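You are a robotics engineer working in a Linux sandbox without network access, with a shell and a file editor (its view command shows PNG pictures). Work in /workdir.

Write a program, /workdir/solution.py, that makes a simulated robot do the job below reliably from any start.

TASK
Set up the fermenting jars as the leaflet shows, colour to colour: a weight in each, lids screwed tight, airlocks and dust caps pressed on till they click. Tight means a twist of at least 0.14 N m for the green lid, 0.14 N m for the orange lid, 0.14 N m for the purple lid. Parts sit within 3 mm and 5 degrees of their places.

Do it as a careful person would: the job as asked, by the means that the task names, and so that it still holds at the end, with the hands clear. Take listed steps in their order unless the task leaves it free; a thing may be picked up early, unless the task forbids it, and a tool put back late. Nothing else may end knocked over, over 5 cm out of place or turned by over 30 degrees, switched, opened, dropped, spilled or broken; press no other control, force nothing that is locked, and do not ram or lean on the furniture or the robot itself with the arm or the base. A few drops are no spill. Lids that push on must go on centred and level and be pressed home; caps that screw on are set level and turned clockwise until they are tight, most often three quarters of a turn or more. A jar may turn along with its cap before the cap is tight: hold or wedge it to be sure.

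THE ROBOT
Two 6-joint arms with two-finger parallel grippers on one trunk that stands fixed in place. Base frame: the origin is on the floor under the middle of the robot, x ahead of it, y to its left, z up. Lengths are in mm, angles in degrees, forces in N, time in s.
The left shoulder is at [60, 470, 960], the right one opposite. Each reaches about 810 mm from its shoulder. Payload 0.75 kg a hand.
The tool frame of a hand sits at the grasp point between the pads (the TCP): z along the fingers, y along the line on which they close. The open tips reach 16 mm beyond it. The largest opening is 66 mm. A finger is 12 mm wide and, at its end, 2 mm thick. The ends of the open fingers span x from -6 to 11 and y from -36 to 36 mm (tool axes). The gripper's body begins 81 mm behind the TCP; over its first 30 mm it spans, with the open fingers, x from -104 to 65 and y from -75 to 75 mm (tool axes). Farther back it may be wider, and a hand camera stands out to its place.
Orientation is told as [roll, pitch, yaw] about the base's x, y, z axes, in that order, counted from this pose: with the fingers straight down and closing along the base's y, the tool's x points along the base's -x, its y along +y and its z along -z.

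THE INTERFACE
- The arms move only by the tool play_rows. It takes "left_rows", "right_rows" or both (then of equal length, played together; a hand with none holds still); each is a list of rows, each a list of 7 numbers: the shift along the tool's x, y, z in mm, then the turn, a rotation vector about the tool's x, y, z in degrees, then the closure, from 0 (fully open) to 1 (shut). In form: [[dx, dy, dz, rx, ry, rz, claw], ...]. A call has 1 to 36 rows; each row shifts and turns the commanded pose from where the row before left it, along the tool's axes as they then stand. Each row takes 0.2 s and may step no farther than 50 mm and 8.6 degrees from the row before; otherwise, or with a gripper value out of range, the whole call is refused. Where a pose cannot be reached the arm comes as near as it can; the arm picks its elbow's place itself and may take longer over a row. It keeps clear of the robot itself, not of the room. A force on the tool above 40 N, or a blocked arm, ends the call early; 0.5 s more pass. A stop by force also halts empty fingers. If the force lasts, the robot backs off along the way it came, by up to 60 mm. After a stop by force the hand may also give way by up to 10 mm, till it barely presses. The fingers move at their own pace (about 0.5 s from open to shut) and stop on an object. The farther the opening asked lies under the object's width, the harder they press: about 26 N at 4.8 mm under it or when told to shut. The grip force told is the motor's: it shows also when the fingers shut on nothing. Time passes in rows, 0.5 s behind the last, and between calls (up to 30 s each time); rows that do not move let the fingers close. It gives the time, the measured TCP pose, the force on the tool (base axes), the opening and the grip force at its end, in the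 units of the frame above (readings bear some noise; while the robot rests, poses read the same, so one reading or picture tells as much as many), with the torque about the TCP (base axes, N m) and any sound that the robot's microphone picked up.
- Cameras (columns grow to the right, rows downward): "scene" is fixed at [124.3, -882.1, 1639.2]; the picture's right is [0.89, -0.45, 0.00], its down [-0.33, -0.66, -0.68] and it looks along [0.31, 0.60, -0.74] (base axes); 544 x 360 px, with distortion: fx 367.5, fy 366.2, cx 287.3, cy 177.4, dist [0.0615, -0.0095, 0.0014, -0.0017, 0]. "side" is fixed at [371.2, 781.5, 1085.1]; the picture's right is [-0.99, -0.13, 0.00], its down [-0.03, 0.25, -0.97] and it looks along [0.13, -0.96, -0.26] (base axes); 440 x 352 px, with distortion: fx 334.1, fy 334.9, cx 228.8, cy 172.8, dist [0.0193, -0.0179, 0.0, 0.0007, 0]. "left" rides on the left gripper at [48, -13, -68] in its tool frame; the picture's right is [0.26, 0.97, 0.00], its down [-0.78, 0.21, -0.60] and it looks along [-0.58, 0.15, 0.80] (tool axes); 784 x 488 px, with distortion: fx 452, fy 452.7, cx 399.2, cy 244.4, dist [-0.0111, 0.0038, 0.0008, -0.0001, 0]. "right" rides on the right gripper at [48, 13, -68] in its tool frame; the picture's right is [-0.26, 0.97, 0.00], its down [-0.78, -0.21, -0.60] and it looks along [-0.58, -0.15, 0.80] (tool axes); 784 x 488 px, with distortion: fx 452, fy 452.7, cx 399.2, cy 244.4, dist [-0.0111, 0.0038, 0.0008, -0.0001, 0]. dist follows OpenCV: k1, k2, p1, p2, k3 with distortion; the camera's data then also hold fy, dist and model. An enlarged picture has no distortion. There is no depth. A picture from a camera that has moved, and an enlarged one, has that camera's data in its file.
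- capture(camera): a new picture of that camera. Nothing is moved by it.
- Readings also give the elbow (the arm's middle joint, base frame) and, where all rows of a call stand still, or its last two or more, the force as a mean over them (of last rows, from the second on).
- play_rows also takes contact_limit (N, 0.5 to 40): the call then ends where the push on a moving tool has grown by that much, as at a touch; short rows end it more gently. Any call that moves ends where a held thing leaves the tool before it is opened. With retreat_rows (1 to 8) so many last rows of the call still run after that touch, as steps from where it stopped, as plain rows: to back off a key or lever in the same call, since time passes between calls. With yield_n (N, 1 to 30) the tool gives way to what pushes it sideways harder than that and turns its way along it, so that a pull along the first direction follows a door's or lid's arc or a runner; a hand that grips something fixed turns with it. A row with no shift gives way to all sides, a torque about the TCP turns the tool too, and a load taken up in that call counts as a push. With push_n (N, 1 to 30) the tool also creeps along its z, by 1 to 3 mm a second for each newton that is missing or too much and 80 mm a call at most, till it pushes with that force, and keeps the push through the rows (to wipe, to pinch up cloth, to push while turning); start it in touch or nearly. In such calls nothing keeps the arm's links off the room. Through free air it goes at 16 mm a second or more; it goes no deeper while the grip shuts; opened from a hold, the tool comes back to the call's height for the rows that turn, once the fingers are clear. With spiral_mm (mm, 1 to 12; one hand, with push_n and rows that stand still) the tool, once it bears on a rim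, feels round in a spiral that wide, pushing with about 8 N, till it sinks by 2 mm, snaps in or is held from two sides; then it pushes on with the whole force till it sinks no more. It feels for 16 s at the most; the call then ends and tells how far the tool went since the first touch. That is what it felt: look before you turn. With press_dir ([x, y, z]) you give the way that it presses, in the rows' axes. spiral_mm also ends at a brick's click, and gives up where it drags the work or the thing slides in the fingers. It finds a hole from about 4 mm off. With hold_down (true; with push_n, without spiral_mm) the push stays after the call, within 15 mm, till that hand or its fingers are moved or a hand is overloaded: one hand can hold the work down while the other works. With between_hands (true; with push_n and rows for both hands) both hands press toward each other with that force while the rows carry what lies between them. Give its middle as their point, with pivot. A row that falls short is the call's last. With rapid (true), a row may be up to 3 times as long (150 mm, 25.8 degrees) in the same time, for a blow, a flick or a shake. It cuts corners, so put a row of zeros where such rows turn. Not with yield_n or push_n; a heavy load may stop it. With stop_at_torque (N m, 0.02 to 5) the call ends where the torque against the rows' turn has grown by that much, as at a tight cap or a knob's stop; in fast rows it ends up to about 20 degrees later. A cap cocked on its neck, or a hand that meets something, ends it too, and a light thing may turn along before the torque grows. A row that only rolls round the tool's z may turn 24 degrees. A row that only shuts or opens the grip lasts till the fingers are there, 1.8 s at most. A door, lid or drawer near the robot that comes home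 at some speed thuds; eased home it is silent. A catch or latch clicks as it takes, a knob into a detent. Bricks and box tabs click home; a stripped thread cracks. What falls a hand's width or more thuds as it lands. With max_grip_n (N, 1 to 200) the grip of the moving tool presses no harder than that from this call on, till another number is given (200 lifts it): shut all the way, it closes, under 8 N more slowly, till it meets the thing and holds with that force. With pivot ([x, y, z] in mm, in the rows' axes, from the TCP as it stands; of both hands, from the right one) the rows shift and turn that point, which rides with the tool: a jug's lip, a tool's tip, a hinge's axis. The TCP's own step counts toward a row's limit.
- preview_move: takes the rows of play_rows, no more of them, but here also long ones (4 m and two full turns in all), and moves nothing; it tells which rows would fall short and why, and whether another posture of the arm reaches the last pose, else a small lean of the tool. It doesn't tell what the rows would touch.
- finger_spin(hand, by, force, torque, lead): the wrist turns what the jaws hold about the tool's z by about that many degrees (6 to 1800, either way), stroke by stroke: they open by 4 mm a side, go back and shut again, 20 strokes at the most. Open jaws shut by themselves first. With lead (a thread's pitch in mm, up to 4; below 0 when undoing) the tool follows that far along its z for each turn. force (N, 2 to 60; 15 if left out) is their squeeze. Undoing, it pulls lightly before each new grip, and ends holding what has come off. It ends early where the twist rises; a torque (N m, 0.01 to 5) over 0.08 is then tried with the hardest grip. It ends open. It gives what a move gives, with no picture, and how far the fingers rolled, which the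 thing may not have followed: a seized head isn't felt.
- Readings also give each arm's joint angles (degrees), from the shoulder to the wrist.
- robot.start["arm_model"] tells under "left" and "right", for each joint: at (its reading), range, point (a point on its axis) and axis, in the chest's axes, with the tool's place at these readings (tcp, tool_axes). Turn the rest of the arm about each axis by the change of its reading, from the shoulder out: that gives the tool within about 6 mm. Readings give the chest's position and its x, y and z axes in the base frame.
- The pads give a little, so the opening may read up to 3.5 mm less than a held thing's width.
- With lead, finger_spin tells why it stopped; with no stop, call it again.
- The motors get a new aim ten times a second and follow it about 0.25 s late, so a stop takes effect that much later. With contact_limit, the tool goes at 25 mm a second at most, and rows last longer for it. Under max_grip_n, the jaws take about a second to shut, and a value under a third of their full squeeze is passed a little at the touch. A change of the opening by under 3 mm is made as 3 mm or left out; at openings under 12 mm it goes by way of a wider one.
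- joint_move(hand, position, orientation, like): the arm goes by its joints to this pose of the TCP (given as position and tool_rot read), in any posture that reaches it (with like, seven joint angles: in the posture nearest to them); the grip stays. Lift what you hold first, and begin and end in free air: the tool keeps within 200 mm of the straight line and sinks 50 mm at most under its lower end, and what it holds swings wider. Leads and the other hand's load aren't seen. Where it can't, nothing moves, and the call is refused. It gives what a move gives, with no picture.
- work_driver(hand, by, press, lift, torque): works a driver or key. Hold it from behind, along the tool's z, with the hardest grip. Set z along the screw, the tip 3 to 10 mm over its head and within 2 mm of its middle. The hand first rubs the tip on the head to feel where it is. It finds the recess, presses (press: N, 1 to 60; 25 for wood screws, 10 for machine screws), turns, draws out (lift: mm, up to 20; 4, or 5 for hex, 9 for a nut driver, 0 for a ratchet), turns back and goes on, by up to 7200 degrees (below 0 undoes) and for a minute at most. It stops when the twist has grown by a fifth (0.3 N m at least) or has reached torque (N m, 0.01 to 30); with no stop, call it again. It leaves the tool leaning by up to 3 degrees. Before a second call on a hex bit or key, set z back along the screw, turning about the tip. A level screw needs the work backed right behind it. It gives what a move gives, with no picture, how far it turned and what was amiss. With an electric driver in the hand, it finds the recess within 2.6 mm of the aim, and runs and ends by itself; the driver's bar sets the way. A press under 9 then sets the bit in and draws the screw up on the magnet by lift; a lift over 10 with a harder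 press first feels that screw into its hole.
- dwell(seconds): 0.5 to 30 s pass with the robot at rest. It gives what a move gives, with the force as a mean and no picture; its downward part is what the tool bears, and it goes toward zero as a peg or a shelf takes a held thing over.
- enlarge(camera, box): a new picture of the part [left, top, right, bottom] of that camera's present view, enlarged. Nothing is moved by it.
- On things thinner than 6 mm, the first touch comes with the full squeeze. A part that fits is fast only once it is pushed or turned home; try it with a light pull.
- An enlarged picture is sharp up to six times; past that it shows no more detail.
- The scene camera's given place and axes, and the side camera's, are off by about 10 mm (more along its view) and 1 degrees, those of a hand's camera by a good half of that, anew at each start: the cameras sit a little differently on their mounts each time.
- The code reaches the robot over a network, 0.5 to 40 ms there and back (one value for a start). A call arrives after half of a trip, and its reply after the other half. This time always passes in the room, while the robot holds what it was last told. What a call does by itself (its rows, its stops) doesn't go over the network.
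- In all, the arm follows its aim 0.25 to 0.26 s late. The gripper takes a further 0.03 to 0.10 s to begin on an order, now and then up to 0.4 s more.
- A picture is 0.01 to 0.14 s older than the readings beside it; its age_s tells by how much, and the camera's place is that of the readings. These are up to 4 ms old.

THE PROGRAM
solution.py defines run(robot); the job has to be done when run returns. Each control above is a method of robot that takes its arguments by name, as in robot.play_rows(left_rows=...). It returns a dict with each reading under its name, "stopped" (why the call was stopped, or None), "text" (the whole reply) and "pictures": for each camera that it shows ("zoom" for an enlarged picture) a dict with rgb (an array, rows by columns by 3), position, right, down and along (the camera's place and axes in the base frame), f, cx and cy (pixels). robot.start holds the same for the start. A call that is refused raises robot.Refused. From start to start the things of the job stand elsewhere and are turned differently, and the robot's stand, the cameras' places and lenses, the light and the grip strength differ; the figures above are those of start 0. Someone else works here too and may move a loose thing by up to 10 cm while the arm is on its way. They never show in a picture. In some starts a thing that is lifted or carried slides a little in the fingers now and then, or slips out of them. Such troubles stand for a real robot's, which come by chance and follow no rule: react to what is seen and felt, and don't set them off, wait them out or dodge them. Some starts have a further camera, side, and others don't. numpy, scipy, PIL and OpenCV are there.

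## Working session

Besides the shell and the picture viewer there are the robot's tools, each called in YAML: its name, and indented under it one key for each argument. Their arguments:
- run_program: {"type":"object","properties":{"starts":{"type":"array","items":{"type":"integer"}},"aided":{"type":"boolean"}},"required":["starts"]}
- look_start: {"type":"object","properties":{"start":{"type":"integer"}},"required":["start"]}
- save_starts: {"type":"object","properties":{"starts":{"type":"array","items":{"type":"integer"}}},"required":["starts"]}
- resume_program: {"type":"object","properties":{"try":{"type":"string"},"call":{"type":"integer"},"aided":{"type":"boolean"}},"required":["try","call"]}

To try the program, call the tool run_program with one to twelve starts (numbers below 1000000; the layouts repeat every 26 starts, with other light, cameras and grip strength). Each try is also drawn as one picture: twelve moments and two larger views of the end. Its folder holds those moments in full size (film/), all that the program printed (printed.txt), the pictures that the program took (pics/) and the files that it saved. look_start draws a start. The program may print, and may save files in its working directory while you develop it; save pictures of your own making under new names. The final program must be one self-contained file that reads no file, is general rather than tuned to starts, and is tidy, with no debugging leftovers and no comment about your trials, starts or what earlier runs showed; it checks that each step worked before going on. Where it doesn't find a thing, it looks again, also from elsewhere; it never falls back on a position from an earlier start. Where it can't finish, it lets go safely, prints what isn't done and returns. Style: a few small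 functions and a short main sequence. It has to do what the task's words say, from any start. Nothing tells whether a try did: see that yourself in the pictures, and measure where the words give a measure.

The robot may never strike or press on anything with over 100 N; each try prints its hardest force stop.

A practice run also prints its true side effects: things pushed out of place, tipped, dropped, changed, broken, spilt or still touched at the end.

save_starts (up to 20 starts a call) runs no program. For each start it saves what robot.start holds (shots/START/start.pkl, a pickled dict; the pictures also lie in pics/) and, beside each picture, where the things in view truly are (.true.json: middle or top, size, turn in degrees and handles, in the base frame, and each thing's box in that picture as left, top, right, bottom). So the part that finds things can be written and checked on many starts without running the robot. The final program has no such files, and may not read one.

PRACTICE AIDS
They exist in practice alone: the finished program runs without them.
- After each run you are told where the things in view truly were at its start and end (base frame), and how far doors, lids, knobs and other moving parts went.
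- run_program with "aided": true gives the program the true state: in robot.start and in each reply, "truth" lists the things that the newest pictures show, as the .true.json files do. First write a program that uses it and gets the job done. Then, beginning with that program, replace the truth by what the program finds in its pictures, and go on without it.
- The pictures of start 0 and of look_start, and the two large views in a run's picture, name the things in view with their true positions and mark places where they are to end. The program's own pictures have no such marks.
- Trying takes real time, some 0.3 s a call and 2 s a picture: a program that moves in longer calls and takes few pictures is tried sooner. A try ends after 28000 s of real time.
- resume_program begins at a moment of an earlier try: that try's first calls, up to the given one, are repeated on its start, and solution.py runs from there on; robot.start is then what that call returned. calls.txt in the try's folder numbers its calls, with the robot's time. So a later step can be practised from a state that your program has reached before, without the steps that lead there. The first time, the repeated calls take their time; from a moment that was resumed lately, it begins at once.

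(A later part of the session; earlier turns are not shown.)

```bash
cd /workdir && cat src/c_things.py src/d_vision.py
```

```text
# ---------------------------------------------------------------- the things and their outlines
#
# An outline is an array with a row for each point on a visible edge: the point, the edge's
# tangent, the direction out of the surface, the mix of red, green and blue that drops in that
# direction, and the edge's role.

COLOURS = ("green", "orange", "purple")   # in the order of the holder's wells
HUES = {"green": (62, 160), "orange": (4, 44), "purple": (245, 345)}
TINT = {"green": (-0.5, 1, -0.5), "orange": (0.6, 0, -0.6), "purple": (0.5, -1, 0.5), "white": (0.6, 0.2, -0.1)}
LIGHT, WOOD = np.full(3, 1 / 3), (1, 0, -1)
FAINT, PLAIN, PAINTED = 0, 1, 2   # may not show; must show; must show, with the thing's colour inside
WELL_PITCH, HOLDER_HALF = 95.0, np.array([150, 47.5])


def edges(points, *columns):
    vectors = [np.broadcast_to(column, points.shape) for column in columns[:3]]
    return np.column_stack([points, *vectors, np.full(len(points), columns[3])])


def arc(eye, radius, z, part, signal, role=PLAIN, count=20, centre=(0, 0)):
    """The near or far part of a level circle as seen from the eye, or all of it."""
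    toward = eye[:2] - centre
    half = np.arccos(min(radius / norm(toward), 1))
    low, high = {"near": (0.12 - half, half - 0.12), "far": (half + 0.12, 2 * np.pi - half - 0.12), "all": (0, 2 * np.pi)}[part]
    count = max(0, int(count * (high - low) / np.pi))
    angles = np.arctan2(toward[1], toward[0]) + low + (high - low) * (np.arange(count) + 0.5) / max(count, 1)
    out = np.column_stack([np.cos(angles), np.sin(angles), 0 * angles])
    return edges(out * radius + [*centre, z], out[:, [1, 0, 2]] * [-1, 1, 0], out, signal, role)


def straight(a, b, out, signal, role=PLAIN, count=12):
    return edges(np.linspace(a, b, 2 * count + 1)[1::2], np.subtract(b, a), out, signal, role)


def flanks(eye, radius, low, high, signal, role=PLAIN, count=3):
    """The two side lines of an upright cylinder."""
    count *= bool(norm(eye[:2]) > 1.3 * radius)
    angles = np.arctan2(eye[1], eye[0]) + np.arccos(min(radius / norm(eye[:2]), 1)) * np.array([-1, 1])
    outs = np.column_stack([np.cos(angles), np.sin(angles), 0 * angles])
    return np.vstack([straight(out * radius + UP * low, out * radius + UP * high, out, signal, role, count) for out in outs])


def drum(eye, radius, low, high, signal, role=PLAIN, count=20, chamfer=0.0):
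    steep = eye[2] - high > norm(eye[:2])
    top = (radius, high - chamfer) if steep else (radius - chamfer, high)
    return np.vstack([arc(eye, *top, "far", signal, role, count), arc(eye, radius, low, "near", signal, role, count),
                      flanks(eye, radius, low, high - chamfer, signal, role, count // 7)])


def hidden(points, eye, centre, radius, low, high):
    """Which points an upright cylinder hides from the eye."""
    ray = eye - points
    rise = np.where(np.abs(ray[:, 2]) < 1e-6, 1e-6, ray[:, 2])
    enter, leave = np.sort([(low - points[:, 2]) / rise, (high - points[:, 2]) / rise], axis=0).clip(0, 1)
    nearest = np.clip(((centre - points[:, :2]) * ray[:, :2]).sum(1) / norm(ray[:, :2]) ** 2, enter, leave)
    return (leave > enter) & (norm(points[:, :2] + nearest[:, None] * ray[:, :2] - centre) < radius)


def holder_outline(eye, colour):
    rings = [(TINT["green"], PLAIN), ((1.5, -1.95, 0.45), FAINT), (TINT["purple"], PLAIN)]
    parts = [arc(eye, 37.3, 30, "all", *ring, 14, (WELL_PITCH * (n - 1), 0)) for n, ring in enumerate(rings)]
    for axis, side in product((0, 1), (-1, 1)):
        out, along = np.eye(3)[axis] * side, np.eye(3)[1 - axis] * (HOLDER_HALF[1 - axis] - 3)
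        middle = out * HOLDER_HALF[axis] + UP * (30 if eye @ out < HOLDER_HALF[axis] else 0)
        parts.append(straight(middle - along, middle + along, out, WOOD, PLAIN if middle[2] else FAINT, 8 + 12 * axis))
    return np.vstack(parts)


def jar_outline(eye, colour):
    food = {"green": (0.3, 0.7, -1), "orange": TINT["orange"], "purple": (1, -1, 0)}[colour]
    band = np.array({"green": (-1, 0.8, 0), "orange": TINT["orange"], "purple": (-0.3, -0.5, 1)}[colour])
    parts = [flanks(eye, 26.6, 5, 42, food, PLAIN, 5), arc(eye, 26.6, 4.6, "near", food, PLAIN, 14),
             arc(eye, 26.6, 82, "far", food, FAINT, 14), flanks(eye, 30.2, 55.8, 70, band, PAINTED, 4)]
    if colour != "orange":
        parts += [arc(eye, 30.2, 55.8, "near", band, PAINTED), arc(eye, 30.2, 70, "near", -band)]
    return np.vstack(parts)


def weight_outline(eye, colour):
    disc = drum(eye, 21, 0, 7, TINT[colour], PAINTED, chamfer=1.2)
    return disc[~hidden(disc[:, :3], eye, 0, 9, 7, 28)]


def lid_outline(eye, colour):
    rim = np.vstack([drum(eye, 30, 0, 16.2, TINT[colour], PAINTED), arc(eye, 30, 16.2, "near", 0.7 * LIGHT, FAINT)])
    grommet = drum(eye, 11.3, 16.2, 28, np.negative(TINT[colour]), PLAIN, 14)
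    return np.vstack([rim[~hidden(rim[:, :3], eye, 0, 13, 16, 29.5)], grommet])


def airlock_outline(eye, colour):
    tint = np.array((1, -1, 0) if colour == "orange" else TINT[colour])
    return np.vstack([arc(eye, 15.7, 15.6, "near", tint, PAINTED, 16), flanks(eye, 15.7, 15.6, 25.3, tint, PLAIN),
                      arc(eye, 15.7, 25.3, "near", -tint, PLAIN, 16), arc(eye, 15.7, 25.3, "far", tint, FAINT, 10),
                      arc(eye, 15.5, 72, "all", LIGHT, FAINT, 10), arc(eye, 13, 72, "all", -LIGHT, FAINT, 10)])


def cap_outline(eye, colour):
    return drum(eye, 19.5, 0, 18, TINT[colour], PAINTED, chamfer=1.5)


def fingers_outline(gap):
    lines = [((7.7, 2.7, 14.4), (12.3, 12.4, -8), (1, 0, 0)), ((5.6, 0, 15.92), (-0.6, 0, 15.92), (0, -1, 0)),
             ((-3.1, 0.2, 13.9), (-15.9, 3.76, -22), (-1, -1, 0))]
    return np.vstack([straight(*(np.array(line) + [(0, gap / 2, 0), (0, gap / 2, 0), (0, 0, 0)]) * (1, side, 1), -LIGHT)
                      for line in lines for side in (-1, 1)])


@dataclass
class Kind:
    name: str
    outline: callable
    radius: float
    height: float
    paint_z: float            # height of the middle of its coloured surface
    rest_z: float = TABLE     # where its foot is before it is taken
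    side: str = "right"       # the arm that fits it
    grip_z: float = 0.0       # height of the pads above its foot
    width: float = 0.0        # the opening that reads when it is held
    opening: float = WIDEST   # the opening to take it with
    weight: float = 0.0
    tilts: tuple = (0,)       # tilts of the hand that suit it, the best first
    seat_z: float = 0.0       # height of its foot above the foot of what it goes on, when home
    travel: float = 0.0       # how far it goes down from the first touch till it is home


HOLDER = Kind("holder", holder_outline, 47.5, 30, 30, grip_z=23, weight=6.5)
JAR = Kind("jar", jar_outline, 30, 110, 63, side="left", grip_z=78, width=59, weight=3.3,
           tilts=(35, 40, 30, 45, 50), seat_z=6, travel=24)
WEIGHT = Kind("weight", weight_outline, 21, 26, 7, grip_z=19, width=13, opening=30, weight=0.4,
              tilts=(0, 10), seat_z=82, travel=28)
LID = Kind("lid", lid_outline, 30, 28, 14, grip_z=8, width=57.5, seat_z=97, travel=13)
AIRLOCK = Kind("airlock", airlock_outline, 16, 72, 21, rest_z=TABLE + 6, grip_z=42, width=29, opening=48,
               tilts=(35, 40, 30, 45, 50, 55), seat_z=14, travel=14)
CAP = Kind("dust cap", cap_outline, 19.5, 18, 15, side="left", grip_z=11, width=37, opening=58,
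           tilts=(35, 40, 30, 45, 50), seat_z=59, travel=13)


@dataclass(eq=False)
class Thing:
    kind: Kind
    colour: str
    on: object = None         # the thing or the arm that bears it, if not the table
    local: np.ndarray = None  # the pose of its foot on that, or in the base frame

    def __str__(self):
        return self.kind.name if self.kind in (HOLDER, WEIGHT) else f"{self.colour} {self.kind.name}"

    @property
    def pose(self):
        return self.local if self.on is None else self.on.pose @ self.local

    @property
    def at(self):
        return self.pose[:3, 3]

    def put(self, pose, on):
        self.on, self.local = on, pose if on is None else inv(on.pose) @ pose


@dataclass
class Block:
    """An obstacle: a rectangle with rounded sides that reaches from the table up to top."""
    pose: np.ndarray
    half: tuple
    radius: float
    top: float

    def distance(self, points):
        flat = np.abs((points[..., :2] - self.pose[:2, 3]) @ self.pose[:2, :2]) - self.half
        side, above = norm(flat.clip(0)) + flat.max(-1).clip(max=0) - self.radius, points[..., 2] - self.top
        return np.where((side > 0) & (above > 0), np.hypot(side, above), np.maximum(side, above))


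def footprint(thing):
    top = thing.at[2] + thing.kind.height
    if thing.kind is HOLDER:
        return Block(thing.pose, HOLDER_HALF, 0, top)
    return Block(frame(thing.at), (0, 0), thing.kind.radius, top)


# ---------------------------------------------------------------- seeing

WORK_AREA = np.array([(250, -640), (900, 420)])
GOOD = 0.7   # share of an outline that has to be found
ROUGHLY_THERE = np.array([30, 30, 25, 5, 5, 1e-3])
STANDING = np.array([12, 12, 0.7, 0.3, 0.3, 3])


@dataclass
class Match:
    """An outline fitted to a picture: the pose, and the edge pixels found for its points."""
    pose: np.ndarray
    quality: float
    points: np.ndarray = None
    pixels: np.ndarray = None
    normals: np.ndarray = None
    weights: np.ndarray = None


class Camera:
    """What a hand's camera would see at some joint angles."""

    def __init__(self, arm, q, gap):
        self.arm, self.q, self.gap, self.lens = arm, q, gap, arm.robot.start["pictures"][arm.side]
        self.free = np.ones(self.lens["rgb"].shape[:2], np.uint8)
        for side, n in product((-1, 1), range(len(FINGER) - 1)):
            corners = (FINGER[n:n + 2].reshape(-1, 3) + (0, gap / 2, 0)) * (1, side, 1)
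            hull = cv2.convexHull(np.int32(self.pixels(inv(arm.lens()), corners).clip(-3000, 3000)))
            cv2.fillPoly(self.free, [hull], 0)
            cv2.polylines(self.free, [hull], True, 0, 11)
        self.pose = arm.tool(q) @ arm.lens()

    def pixels(self, pose, points):
        """Where points appear that are given in a frame with this pose in the camera's."""
        lens, points = self.lens, apply(pose, points)
        x, y = (points[..., n] / np.maximum(points[..., 2], 1) for n in (0, 1))
        k1, k2, p1, p2 = lens["dist"][:4]
        r2 = np.minimum(x * x + y * y, 3)
        radial = 1 + k1 * r2 + k2 * r2 * r2
        x, y = x * radial + 2 * p1 * x * y + p2 * (r2 + 2 * x * x), y * radial + p1 * (r2 + 2 * y * y) + 2 * p2 * x * y
        return np.stack([x * lens["f"] + lens["cx"], y * lens["fy"] + lens["cy"]], -1)

    def shows(self, pixels):
        return (sample(self.free, pixels) > 0) & (pixels > 3).all(-1) & (pixels < np.array(self.free.shape[::-1]) - 4).all(-1)

    def project(self, pose, outline):
        """The pixels of an outline's points and its outward normals in the picture."""
        pose, points = inv(self.pose) @ pose, outline[:, :3]
        pixels = self.pixels(pose, points)
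        along, out = (self.pixels(pose, points + 1e-3 * outline[:, n:n + 3]) - pixels for n in (3, 6))
        normals = along[:, ::-1] * (-1, 1) / (norm(along)[:, None] + 1e-12)
        return pixels, normals * np.sign((normals * out).sum(1))[:, None]

    def visible(self, thing, pose, others):
        """The part of the thing's outline that nothing hides, and what share of the sure edges that is."""
        eye = self.pose[:3, 3]
        outline = thing.kind.outline(apply(inv(pose), eye), thing.colour)
        points = apply(pose, outline[:, :3])
        seen = self.shows(self.pixels(inv(self.pose), points))
        for other in others:
            if other is not thing and other is not thing.on and other.kind is not HOLDER:
                foot = other.at if other.on is not self.arm else apply(self.arm.tool(self.q), other.local[:3, 3])
                seen &= ~hidden(points, eye, foot[:2], other.kind.radius + 1.5, foot[2], foot[2] + other.kind.height + 1)
        if thing.kind is JAR and isinstance(thing.on, Thing):
            seen &= outline[:, 2] > 30
        sure = outline[:, 12] != FAINT
        return outline[seen], (seen & sure).sum() / max(sure.sum(), 1)


def sample(image, pixels):
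    column, row = np.moveaxis(np.rint(pixels).astype(int), -1, 0)
    return image.reshape(-1, *image.shape[2:]).take(np.ravel_multi_index((row, column), image.shape[:2], mode="clip"), 0)


def paint_masks(rgb):
    """For each of the parts' colours, the pixels that may have it."""
    hue, saturation, value = np.moveaxis(cv2.cvtColor(rgb, cv2.COLOR_RGB2HSV), -1, 0)
    masks = {colour: (hue > low) & (hue < high) & (saturation > 0.2) & (value > 25) for colour, (low, high) in HUES.items()}
    around = cv2.resize(cv2.medianBlur(np.uint8(value[::4, ::4]), 41), value.shape[::-1])
    masks["white"] = (saturation < 0.25) & (value > np.minimum(1.12 * around, 240))
    return masks


class View(Camera):
    """A picture from a hand's camera."""

    def __init__(self, arm, rgb=None):
        super().__init__(arm, arm.q, arm.gap)
        if rgb is None:
            rgb = arm.robot.capture(camera=arm.side)["pictures"][arm.side]["rgb"]
        self.rgb = cv2.GaussianBlur(np.float32(rgb), (0, 0), 0.8)
        self.paint = paint_masks(self.rgb)
        self.slopes = np.stack(np.gradient(cv2.GaussianBlur(self.rgb, (0, 0), 3)[::2, ::2], axis=(1, 0)), -1) / 2

    def find_edges(self, pose, outline, reach):
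        """For each point, the strongest fitting edge within reach pixels across the outline."""
        pixels, normals = self.project(pose, outline)
        offsets = np.arange(-reach - 1.5, reach + 1.6, 0.5)
        probes = np.float32(pixels[:, None] + offsets[:, None] * normals[:, None])
        colours = cv2.remap(self.rgb, probes, None, cv2.INTER_LINEAR, borderMode=cv2.BORDER_REPLICATE)
        signal = (colours * outline[:, None, 9:12]).sum(2)
        drop, offsets = (signal[:, :-4] - signal[:, 4:]) / 2, offsets[2:-2]
        best = (drop * (1 - 0.4 * np.abs(offsets) / reach))[:, 1:-1].argmax(1) + 1
        before, peak, after = (drop[np.arange(len(best)), best + n] for n in (-1, 0, 1))
        offset = offsets[best] + 0.5 * np.clip((before - after) / (2 * (before - 2 * peak + after) - 1e-9), -1, 1)
        return pixels + offset[:, None] * normals, normals, np.clip(peak / 2 - 0.7, 0, 1)

    def misfit(self, pose_in_camera, match):
        return ((self.pixels(pose_in_camera, match.points) - match.pixels) * match.normals).sum(1)

    def fit(self, thing, guess, sigma, others=(), reaches=(9, 5, 3, 2)):
        """Fits the thing's outline, moving it from the guess by about sigma along and about its own axes."""
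        pivot, to_camera, step = frame(UP * thing.kind.grip_z), inv(self.pose), np.zeros(6)
        moved = lambda step: guess @ nudged(pivot, step) @ inv(pivot)
        zoom = max(1.0, 200 / norm(apply(to_camera @ guess, UP * thing.kind.paint_z)))
        for reach in np.round(zoom * np.array(reaches)):
            outline, _ = self.visible(thing, moved(step), others)
            if (outline[:, 12] != FAINT).sum() < 8:
                return Match(guess, 0.0)
            match = Match(None, 0.0, outline[:, :3], *self.find_edges(moved(step), outline, reach))
            step = solve(lambda x: self.misfit(to_camera @ moved(x), match), match.weights, step, sigma, reach / 3)
        match.pose, role = moved(step), outline[:, 12]
        found = (np.abs(self.misfit(to_camera @ match.pose, match)) < 1.1 * zoom) & (match.weights > 0.1)
        if thing.colour in self.paint:
            found &= (role != PAINTED) | sample(self.paint[thing.colour], match.pixels - 3 * zoom * match.normals)
        match.quality = found[role != FAINT].mean()
        return match

    def seeds(self, thing):
        """Places on the table from which the thing would show its colour somewhere in the picture."""
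        rows, columns = np.nonzero(cv2.erode(np.uint8(self.paint[thing.colour]) * self.free, np.ones((3, 3))))
        rays = np.column_stack([(columns - self.lens["cx"]) / self.lens["f"], (rows - self.lens["cy"]) / self.lens["fy"],
                                np.ones(len(rows))]) @ self.pose[:3, :3].T
        ranges = (thing.kind.rest_z + thing.kind.paint_z - self.pose[2, 3]) / np.minimum(rays[:, 2], -1e-3)
        spots = self.pose[:2, 3] + ranges[:, None] * rays[:, :2]
        spots = spots[(ranges * norm(rays) < 480) & (spots > WORK_AREA[0]).all(1) & (spots < WORK_AREA[1]).all(1)]
        cells, counts = np.unique(spots // 40 @ (1, 1j), return_counts=True)
        return [(cell.real * 40 + 20, cell.imag * 40 + 20, thing.kind.rest_z) for cell in cells[counts > 30]]

    def best_near(self, thing, seed):
        """The score and pose at which the thing's outline best lies on the picture's edges, around a seed."""
        outline = thing.kind.outline(apply(inv(seed), self.pose[:3, 3]), thing.colour)
        outline = outline[outline[:, 12] != FAINT][::2]
        shifts = np.mgrid[-32:33:4, -32:33:4, :1].reshape(3, -1).T
        pixels = self.pixels(inv(self.pose), apply(seed, outline[:, :3]) + shifts[:, None])
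        mixes = outline[:, 9:12, None] * self.project(seed, outline)[1][:, None]
        scores = np.clip(-np.einsum("spcd,pcd->sp", sample(self.slopes, pixels / 2), mixes) / 3, -0.5, 1) * self.shows(pixels)
        scores = scores.sum(1) / max(len(outline), 1) * (1.5 if thing.kind is HOLDER else 1)
        return scores.max(), shifted(seed, shifts[scores.argmax()])

    def detect(self, thing, sigma, others=()):
        """The poses, apart from the other things, at which a thing like this stands in the picture, the surest first."""
        blocks = [footprint(other) for other in others if other.on is None]
        apart = lambda point, by: all(block.distance(np.array(point)) > by for block in blocks)
        seeds, yaws = [seed for seed in self.seeds(thing) if apart(seed, -10)], [0]
        if thing.kind is HOLDER:
            seeds, yaws = seeds[::3], range(-135, -44, 3)
        peaks = [self.best_near(thing, upright(seed, yaw)) for seed, yaw in product(seeds, yaws)]
        tried, matches = [], []
        for score, pose in sorted(peaks, key=lambda peak: -peak[0]):
            new = all(norm(pose[:2, 3] - other) > 12 for other in tried)
            if score > 0.35 and len(tried) < 5 and new and apart(pose[:3, 3], thing.kind.radius - 10):
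                tried.append(pose[:2, 3])
                match = self.fit(thing, pose, sigma, reaches=(12, 8, 5, 3, 2))
                level = abs(match.pose[2, 3] - thing.kind.rest_z) < sigma[2] + 2
                if match.quality > GOOD and level and self.visible(thing, match.pose, ())[1] > enough(thing):
                    matches.append(match)
        return sorted(matches, key=lambda match: -match.quality)


def enough(thing):
    """The share of a thing's outline that has to be in view to go by it."""
    return 0.3 if thing.kind is HOLDER else 0.55


def fit_mount(arm, views):
    """Finds where the camera truly sits on the hand from the open fingers' outline in its pictures."""
    view, outline = View(arm, np.mean([view.rgb for view in views], axis=0)), fingers_outline(views[0].gap)
    shifts = np.mgrid[-18:19:1.5, -13.5:14:1.5, -24:25:1.5].reshape(3, -1).T
    slopes = np.stack(np.gradient(cv2.GaussianBlur(view.rgb.mean(2), (0, 0), 5), axis=(1, 0)), -1)
    slopes = sample(slopes, view.pixels(inv(arm.mount), outline[:, :3] - shifts[:, None]))
    scores = np.tanh((slopes * view.project(arm.pose, outline)[1]).sum(2) / 3).sum(1)
    fits = []
    for shift in shifts[np.argsort(-scores)[:12]]:
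        step = np.r_[shift, 0, 0, 0]
        for reach in (14, 7, 3, 2):
            match = Match(None, 0.0, outline[:, :3], *view.find_edges(view.pose @ inv(nudged(arm.mount, step)), outline, reach))
            misfit = lambda x: view.misfit(inv(nudged(arm.mount, x)), match)
            step = solve(misfit, match.weights, step, [7, 7, 8, 0.6, 0.6, 0.6], reach / 3)
        fits.append((match.weights @ np.exp(-misfit(step) ** 2), step))
    arm.mount = nudged(arm.mount, max(fits, key=lambda fit: fit[0])[1])
    for view in views:
        Camera.__init__(view, arm, view.q, view.gap)


ARM_ERRORS = np.r_[1.5, 1, 1, 3, 3, 3, 5, 5, 5, 0.5, 0.5, 0.5, 0.4, 0.3, 0.3, 0.4, 0.4, 0.4]


def adjust(arms, sightings, scales):
    """Fits the arms' errors and the things' places to all sightings (view, thing, match) at once."""
    things = list(dict.fromkeys(thing for _, thing, _ in sightings))
    views = list(dict.fromkeys(view for view, _, _ in sightings))
    weights = np.concatenate([match.weights / 3 for _, _, match in sightings])
    sigma = np.r_[ARM_ERRORS, ARM_ERRORS, np.ravel([(50, 50, 5 if thing.kind is HOLDER else 1e-3) for thing in things])]

    def unpack(x):
        steps = x[36:].reshape(-1, 3)
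        return (dict(zip(arms, x[:36].reshape(2, 18))),
                {thing: nudged(thing.pose, np.r_[step[:2], 0, 0, 0, step[2]]) for thing, step in zip(things, steps)})

    def misfit(x):
        errors, poses = unpack(x)
        to_camera = {view: inv(view.arm.tool(view.q, errors[view.arm]) @ view.arm.lens(errors[view.arm])) for view in views}
        return np.concatenate([view.misfit(to_camera[view] @ poses[thing], match) for view, thing, match in sightings])

    x = np.r_[arms[0].errors, arms[1].errors, np.zeros(3 * len(things))]
    for scale in scales:
        x = solve(misfit, weights, x, sigma, scale)
    errors, poses = unpack(x)
    for arm in arms:
        arm.errors = errors[arm]
    for thing in things:
        thing.put(poses[thing], None)
    for view in views:
        view.pose = view.arm.tool(view.q) @ view.arm.lens()


def sightings_of(things, views, others):
    """All good fits of the things, at their known places, in the views."""
    in_view = [(view, thing) for view, thing in product(views, things)
               if norm(view.pose[:3, 3] - thing.at) < 480 and view.visible(thing, thing.pose, others)[1] > enough(thing)]
    fits = [(view, thing, view.fit(thing, thing.pose, STANDING, others)) for view, thing in in_view]
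    return [fit for fit in fits if fit[2].quality > GOOD], len(fits)


def find(thing, views, others):
    """Puts the thing where the views agree best that it stands; tells whether there is such a place."""
    best, tried, others = 0.0, [], [other for other in others if other is not thing]
    for view in views:
        for match in view.detect(thing, STANDING, others):
            trial = Thing(thing.kind, thing.colour, None, match.pose)
            if all(norm(trial.at - spot) > 10 for spot in tried):
                tried.append(trial.at)
                good, count = sightings_of([trial], views, others)
                support = sum(fit[2].quality for fit in good) - 0.4 * count
                if support > best:
                    best = support
                    thing.put(match.pose, None)
        if best > 1:
            break
    return best > 0


def calibrate(arms, things, views):
    """Finds the things and the arms' errors: roughly from the plainest things, then finely from all."""
    for arm in arms:
        fit_mount(arm, [view for view in views if view.arm is arm])
    sightings = []
    for thing in things:
        if thing.kind in (LID, CAP) or (thing.kind is JAR and thing.colour != "orange"):
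            seen = [(view, thing, match) for view in views for match in view.detect(thing, ROUGHLY_THERE)[:1]]
            if seen:
                spots = np.array([match.pose[:2, 3] for _, _, match in seen])
                support = (norm(spots - spots[:, None]) < 70) @ [(match.quality - GOOD) ** 2 for _, _, match in seen]
                thing.put(frame([*spots[support.argmax()], TABLE]), None)
                sightings += [fit for fit, spot in zip(seen, spots) if norm(spot - thing.at[:2]) < 70]
    adjust(arms, sightings, (100, 40, 20, 10, 5, 3))
    for thing in things:
        known = [other for other in things if other.local is not None]
        if thing.local is None or not sightings_of([thing], views, known)[0]:
            thing.local = None
            find(thing, views, known)
    known = [thing for thing in things if thing.local is not None]
    adjust(arms, sightings_of(known, views, known)[0], (8, 4, 2, 1.5))
```

```bash
cd /workdir && cat src/rec.py dev/s1.py tools/offl.py tools/t2.py tools/rec.py tools/layouts.py
```

```text
# ---- development recorder (not part of the final program)
import pickle as _pk, os as _os, time as _time
np.set_printoptions(precision=1, suppress=True, linewidth=220)
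def say(*a):
    with open('log.txt', 'a') as f: print(*a, file=f)
class Recorder:
    def __init__(s, robot):
        s.robot, s.start, s.Refused, s.n, s.truth, s.time = robot, robot.start, robot.Refused, 0, {}, 0
        _os.makedirs('rec', exist_ok=True); s.keep('start', {}, robot.start)
    def keep(s, name, k, r):
        s.last = r; s.time = r.get('time', s.time); pics = {c: {a: b for a, b in p.items() if a != 'rgb'} for c, p in (r.get('pictures') or {}).items()}
        for c, p in (r.get('pictures') or {}).items(): pics[c]['png'] = cv2.imencode('.png', p['rgb'], [16, 1])[1]
        _pk.dump(dict(name=name, args=k, reply={**r, 'pictures': pics}), open(f'rec/{s.n:04d}.pkl', 'wb')); s.n += 1
    def __getattr__(s, name):
        def call(**k):
            r = getattr(s.robot, name)(**k); s.keep(name, k, r); return r
        return call
MOVES = []
def _logged(method):
    inner = getattr(Arm, method)
    def outer(s, *a, **k):
        q0 = s.q
        try: return inner(s, *a, **k)
        finally:
            r = s.robot.last; e = ''
            if method == 'follow':
                e = f'e{difference(s.pose, s.tool(a[0][-1]))} n{len(a[0])}'
                MOVES.append(dict(side=s.side, q0=q0, path=np.array(a[0]), q=s.q, cmd=s.command, load=s.load, force=(a[1:2] or [k.get('force', (0, 0, 0))])[0], held=s.held is not None)); _pk.dump(MOVES, open('moves.pkl', 'wb'))
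            extra = [l for l in r['text'].split('\n') if not l.startswith(('left_', 'right_', 'time', 'chest', 'left joints', 'right joints'))]
            say(f"  #{s.robot.n - 1} {s.robot.time:.0f}s {s.side[0]} {method} p{s.pose[:3, 3]}", e, f"F{np.round(r[s.side + '_contact_force']).astype(int)} Mz{s.twist} g{s.gap}", r['stopped'] or '', extra or '')
    setattr(Arm, method, outer)
for _m in ('follow', 'jump', 'grip'): _logged(_m)

SURVEY = {"right": [(523, -376, 1000, -49, -20), (574, -416, 1000, 68, 0), (315, -447, 920, 66, -10), (547, -325, 960, 12, -10),
                    (513, -353, 1000, 68, -20), (355, -291, 960, 55, -20), (417, -93, 960, 41, 10), (375, -62, 960, 16, 0)],
          "left": [(338, 124, 1000, -46, -20), (397, 89, 960, -101, -20), (488, 103, 960, -112, 20), (473, 116, 960, -74, 20),
                   (490, 210, 960, -57, -10), (431, 187, 960, -3, -10), (445, 155, 1000, 20, -20), (424, 183, 960, 30, 0)]}
def run(robot):
    robot=Recorder(robot); L,R=Arm(robot,'left'),Arm(robot,'right')
    home={L:frame([300,330,1020],attitude(-30,0)),R:frame([330,-450,1000],attitude(5,0))}
    for A in(L,R): A.jump(A.joints(home[A]))
    for A in(R,L):
        for *p,a,t in SURVEY[A.side]:
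            A.follow(swing(A.q,A.joints(frame(p,attitude(a,t)))),rest=3); robot.capture(camera=A.side)
        A.follow(swing(A.q,A.joints(home[A])))
import sys,types,time; sys.path.insert(0,'/workdir/tools')
from rec import *
import os
SRC=os.environ.get('SRC','a_geometry b_arm c_things d_vision').split()
exec(compile(''.join(open(f'/workdir/src/{n}.py').read() for n in SRC),'solution','exec'))
np.set_printoptions(precision=2,suppress=True,linewidth=220)
KINDS={'holder':HOLDER,'jar':JAR,'weight':WEIGHT,'lid':LID,'airlock':AIRLOCK,'cap':CAP}
def true_thing(t):
    n=t['name'].split(); col={'cabbage':'green','carrot':'orange','beetroot':'purple','pickle':'white','jar':'wood'}.get(n[0],n[0])
    return Thing(KINDS[n[-1]],col,None,upright([*t['centre'][:2],t['foot_top_z'][0]],t['yaw']))
def replay(run,upto=None):
    n=len(glob.glob(run+'/rec/*.pkl')); rb=types.SimpleNamespace(start=load(run,0)['reply']); arms=[Arm(rb,'left'),Arm(rb,'right')]; views=[]
    for i in range(1,min(n,upto or n)):
        c=load(run,i); r=c['reply']
        if c['name']=='capture':
            rb.capture=lambda camera:r; v=View(arms[c['args']['camera']=='right']); v.truth=[true_thing(t) for t in r.get('truth',[])]; v.n=i; views.append(v)
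        elif 'left_position' in r:
            for a in arms: a.read(r)
    return arms,views
def draw(im,view,thing,pose,others=(),col=(255,0,0)):
    E,_=view.visible(thing,pose,others)
    if len(E):
        for p in view.project(pose,E)[0]: cv2.circle(im,tuple(np.int32(p*16)),18,col,-1,cv2.LINE_AA,4)
from offl import *
import cProfile,pstats
def make(): return [Thing(HOLDER,'orange')]+[Thing(k,c) for k in(LID,CAP,AIRLOCK,JAR) for c in COLOURS]+[Thing(WEIGHT,'white') for _ in COLOURS]
def gauge(P,Q):
    P=P[:,0]+1j*P[:,1]; Q=Q[:,0]+1j*Q[:,1]; r=np.vdot(P-P.mean(),Q-Q.mean()); r/=abs(r); t=Q.mean()-r*P.mean(); return upright([t.real,t.imag,0],np.angle(r,deg=True))
if __name__=='__main__':
  for run in sorted(glob.glob('/workdir/runs/018_*'))[int(sys.argv[1]):int(sys.argv[2])]:
    arms,views=replay(run); things=make(); t0=time.time()
    pr=cProfile.Profile(); 
    if len(sys.argv)>3: pr.enable()
    calibrate(arms,things,views); pr.disable(); t1=time.time()
    T={(str(t),int(t.at[0]),int(t.at[1])):t for v in views for t in v.truth}.values()
    K=[t for t in things if t.local is not None]; M=[min((u for u in T if str(u)==str(t)),key=lambda u:norm(u.at-t.at)) for t in K]
    P=np.array([t.at for t in K]); Q=np.array([t.at for t in M]); ok=norm(P-Q)<30; G=gauge(P[ok],Q[ok]); S,n=sightings_of(K,views,K)
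    print(run[-8:],f'{t1-t0:.0f}s missing',[str(t) for t in things if t.local is None],'gauge',G[:2,3],round(yaw_of(G),2),'sightings',len(S),n,'holder yaw err',round(yaw_of(G@K[0].pose)-yaw_of(M[0].pose),2))
    print('   ',*[f"{t.colour[0]}{t.kind.name[0]}:{e:.1f}/{sum(s[1] is t for s in S)}" for t,e in zip(K,norm(apply(G,P)-Q))])
    for a in arms: print('   ',a.errors)
    # truth-anchored calibration for comparison
    E0=[a.errors for a in arms]; pickle.dump(dict(errors=E0,mount=[a.mount for a in arms],G=G),open(run+'/cal.pkl','wb'))
    if len(sys.argv)>3: pstats.Stats(pr).sort_stats('cumtime').print_stats(18)
import pickle,glob,cv2,numpy as np
def load(run,n):
    d=pickle.load(open(f'{run}/rec/{n:04d}.pkl','rb'))
    for p in d['reply']['pictures'].values(): p['rgb']=cv2.imdecode(p.pop('png'),1)
    return d
def calls(run): return [load(run,n) for n in range(len(glob.glob(run+'/rec/*.pkl')))]
def save(ims,cols=2,scale=1):
    ims=[cv2.resize(i,None,fx=scale,fy=scale,interpolation=cv2.INTER_AREA) if scale!=1 else i for i in ims]
    while len(ims)%cols: ims.append(ims[0]*0)
    cv2.imwrite('/workdir/tmp/s.png',np.vstack([np.hstack(ims[i:i+cols]) for i in range(0,len(ims),cols)])[:,:,::-1])
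import json,glob,numpy as np,cv2,pickle
def layout(i):
    out={}
    for f in sorted(glob.glob(f'/workdir/shots/{i}/pics/*.true.json')):
        for t in json.load(open(f))['things']: out[(t['name'],tuple(t['centre']))]=t
    return list(out.values())
COL=dict(green=(0,170,0),cabbage=(0,170,0),orange=(0,140,255),carrot=(0,140,255),purple=(170,0,140),beetroot=(170,0,140),pickle=(120,120,120),jar=(60,120,170))
def plot(th,label='',s=.42):
    im=np.full((int(640*s),int(1100*s),3),255,np.uint8); P=lambda p:(int((480-p[1])*s),int((860-p[0])*s))
    for y in(470,-470):
        for r in(570,700): cv2.circle(im,P((60,y)),int(r*s),(200,200,200) if r>600 else (150,150,255),1,cv2.LINE_AA)
    cv2.line(im,P((250,500)),P((250,-700)),(0,0,0))
    for t in th:
        c=COL[t['name'].split()[0]]; p=np.array(t['centre'][:2])
        if t['name']=='jar holder':
            a=np.radians(t['yaw']); u=np.array([np.cos(a),np.sin(a)]); v=np.array([-u[1],u[0]])
            cv2.polylines(im,[np.array([P(p+u*150*i+v*47.5*j) for i,j in((1,1),(1,-1),(-1,-1),(-1,1))])],True,c,1,cv2.LINE_AA)
            for k,n in enumerate(('green','orange','purple')): cv2.circle(im,P(p+u*95*(k-1)),int(31*s),COL[n],1,cv2.LINE_AA)
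        else: cv2.circle(im,P(p),int(t['size'][0]/2*s),c,2 if 'lid' in t['name'] else -1,cv2.LINE_AA)
    cv2.putText(im,label,(4,16),0,.55,(0,0,0)); cv2.rectangle(im,(0,0),im.shape[1::-1],(0,0,0)); return im
if __name__=='__main__':
    ims=[plot(layout(i),f'{i} n{len(layout(i))}') for i in range(26)]; ims+=[ims[0]*0]*2
    cv2.imwrite('/workdir/tmp/s.png',np.vstack([np.hstack(ims[r*4:r*4+4]) for r in range(7)]))
```

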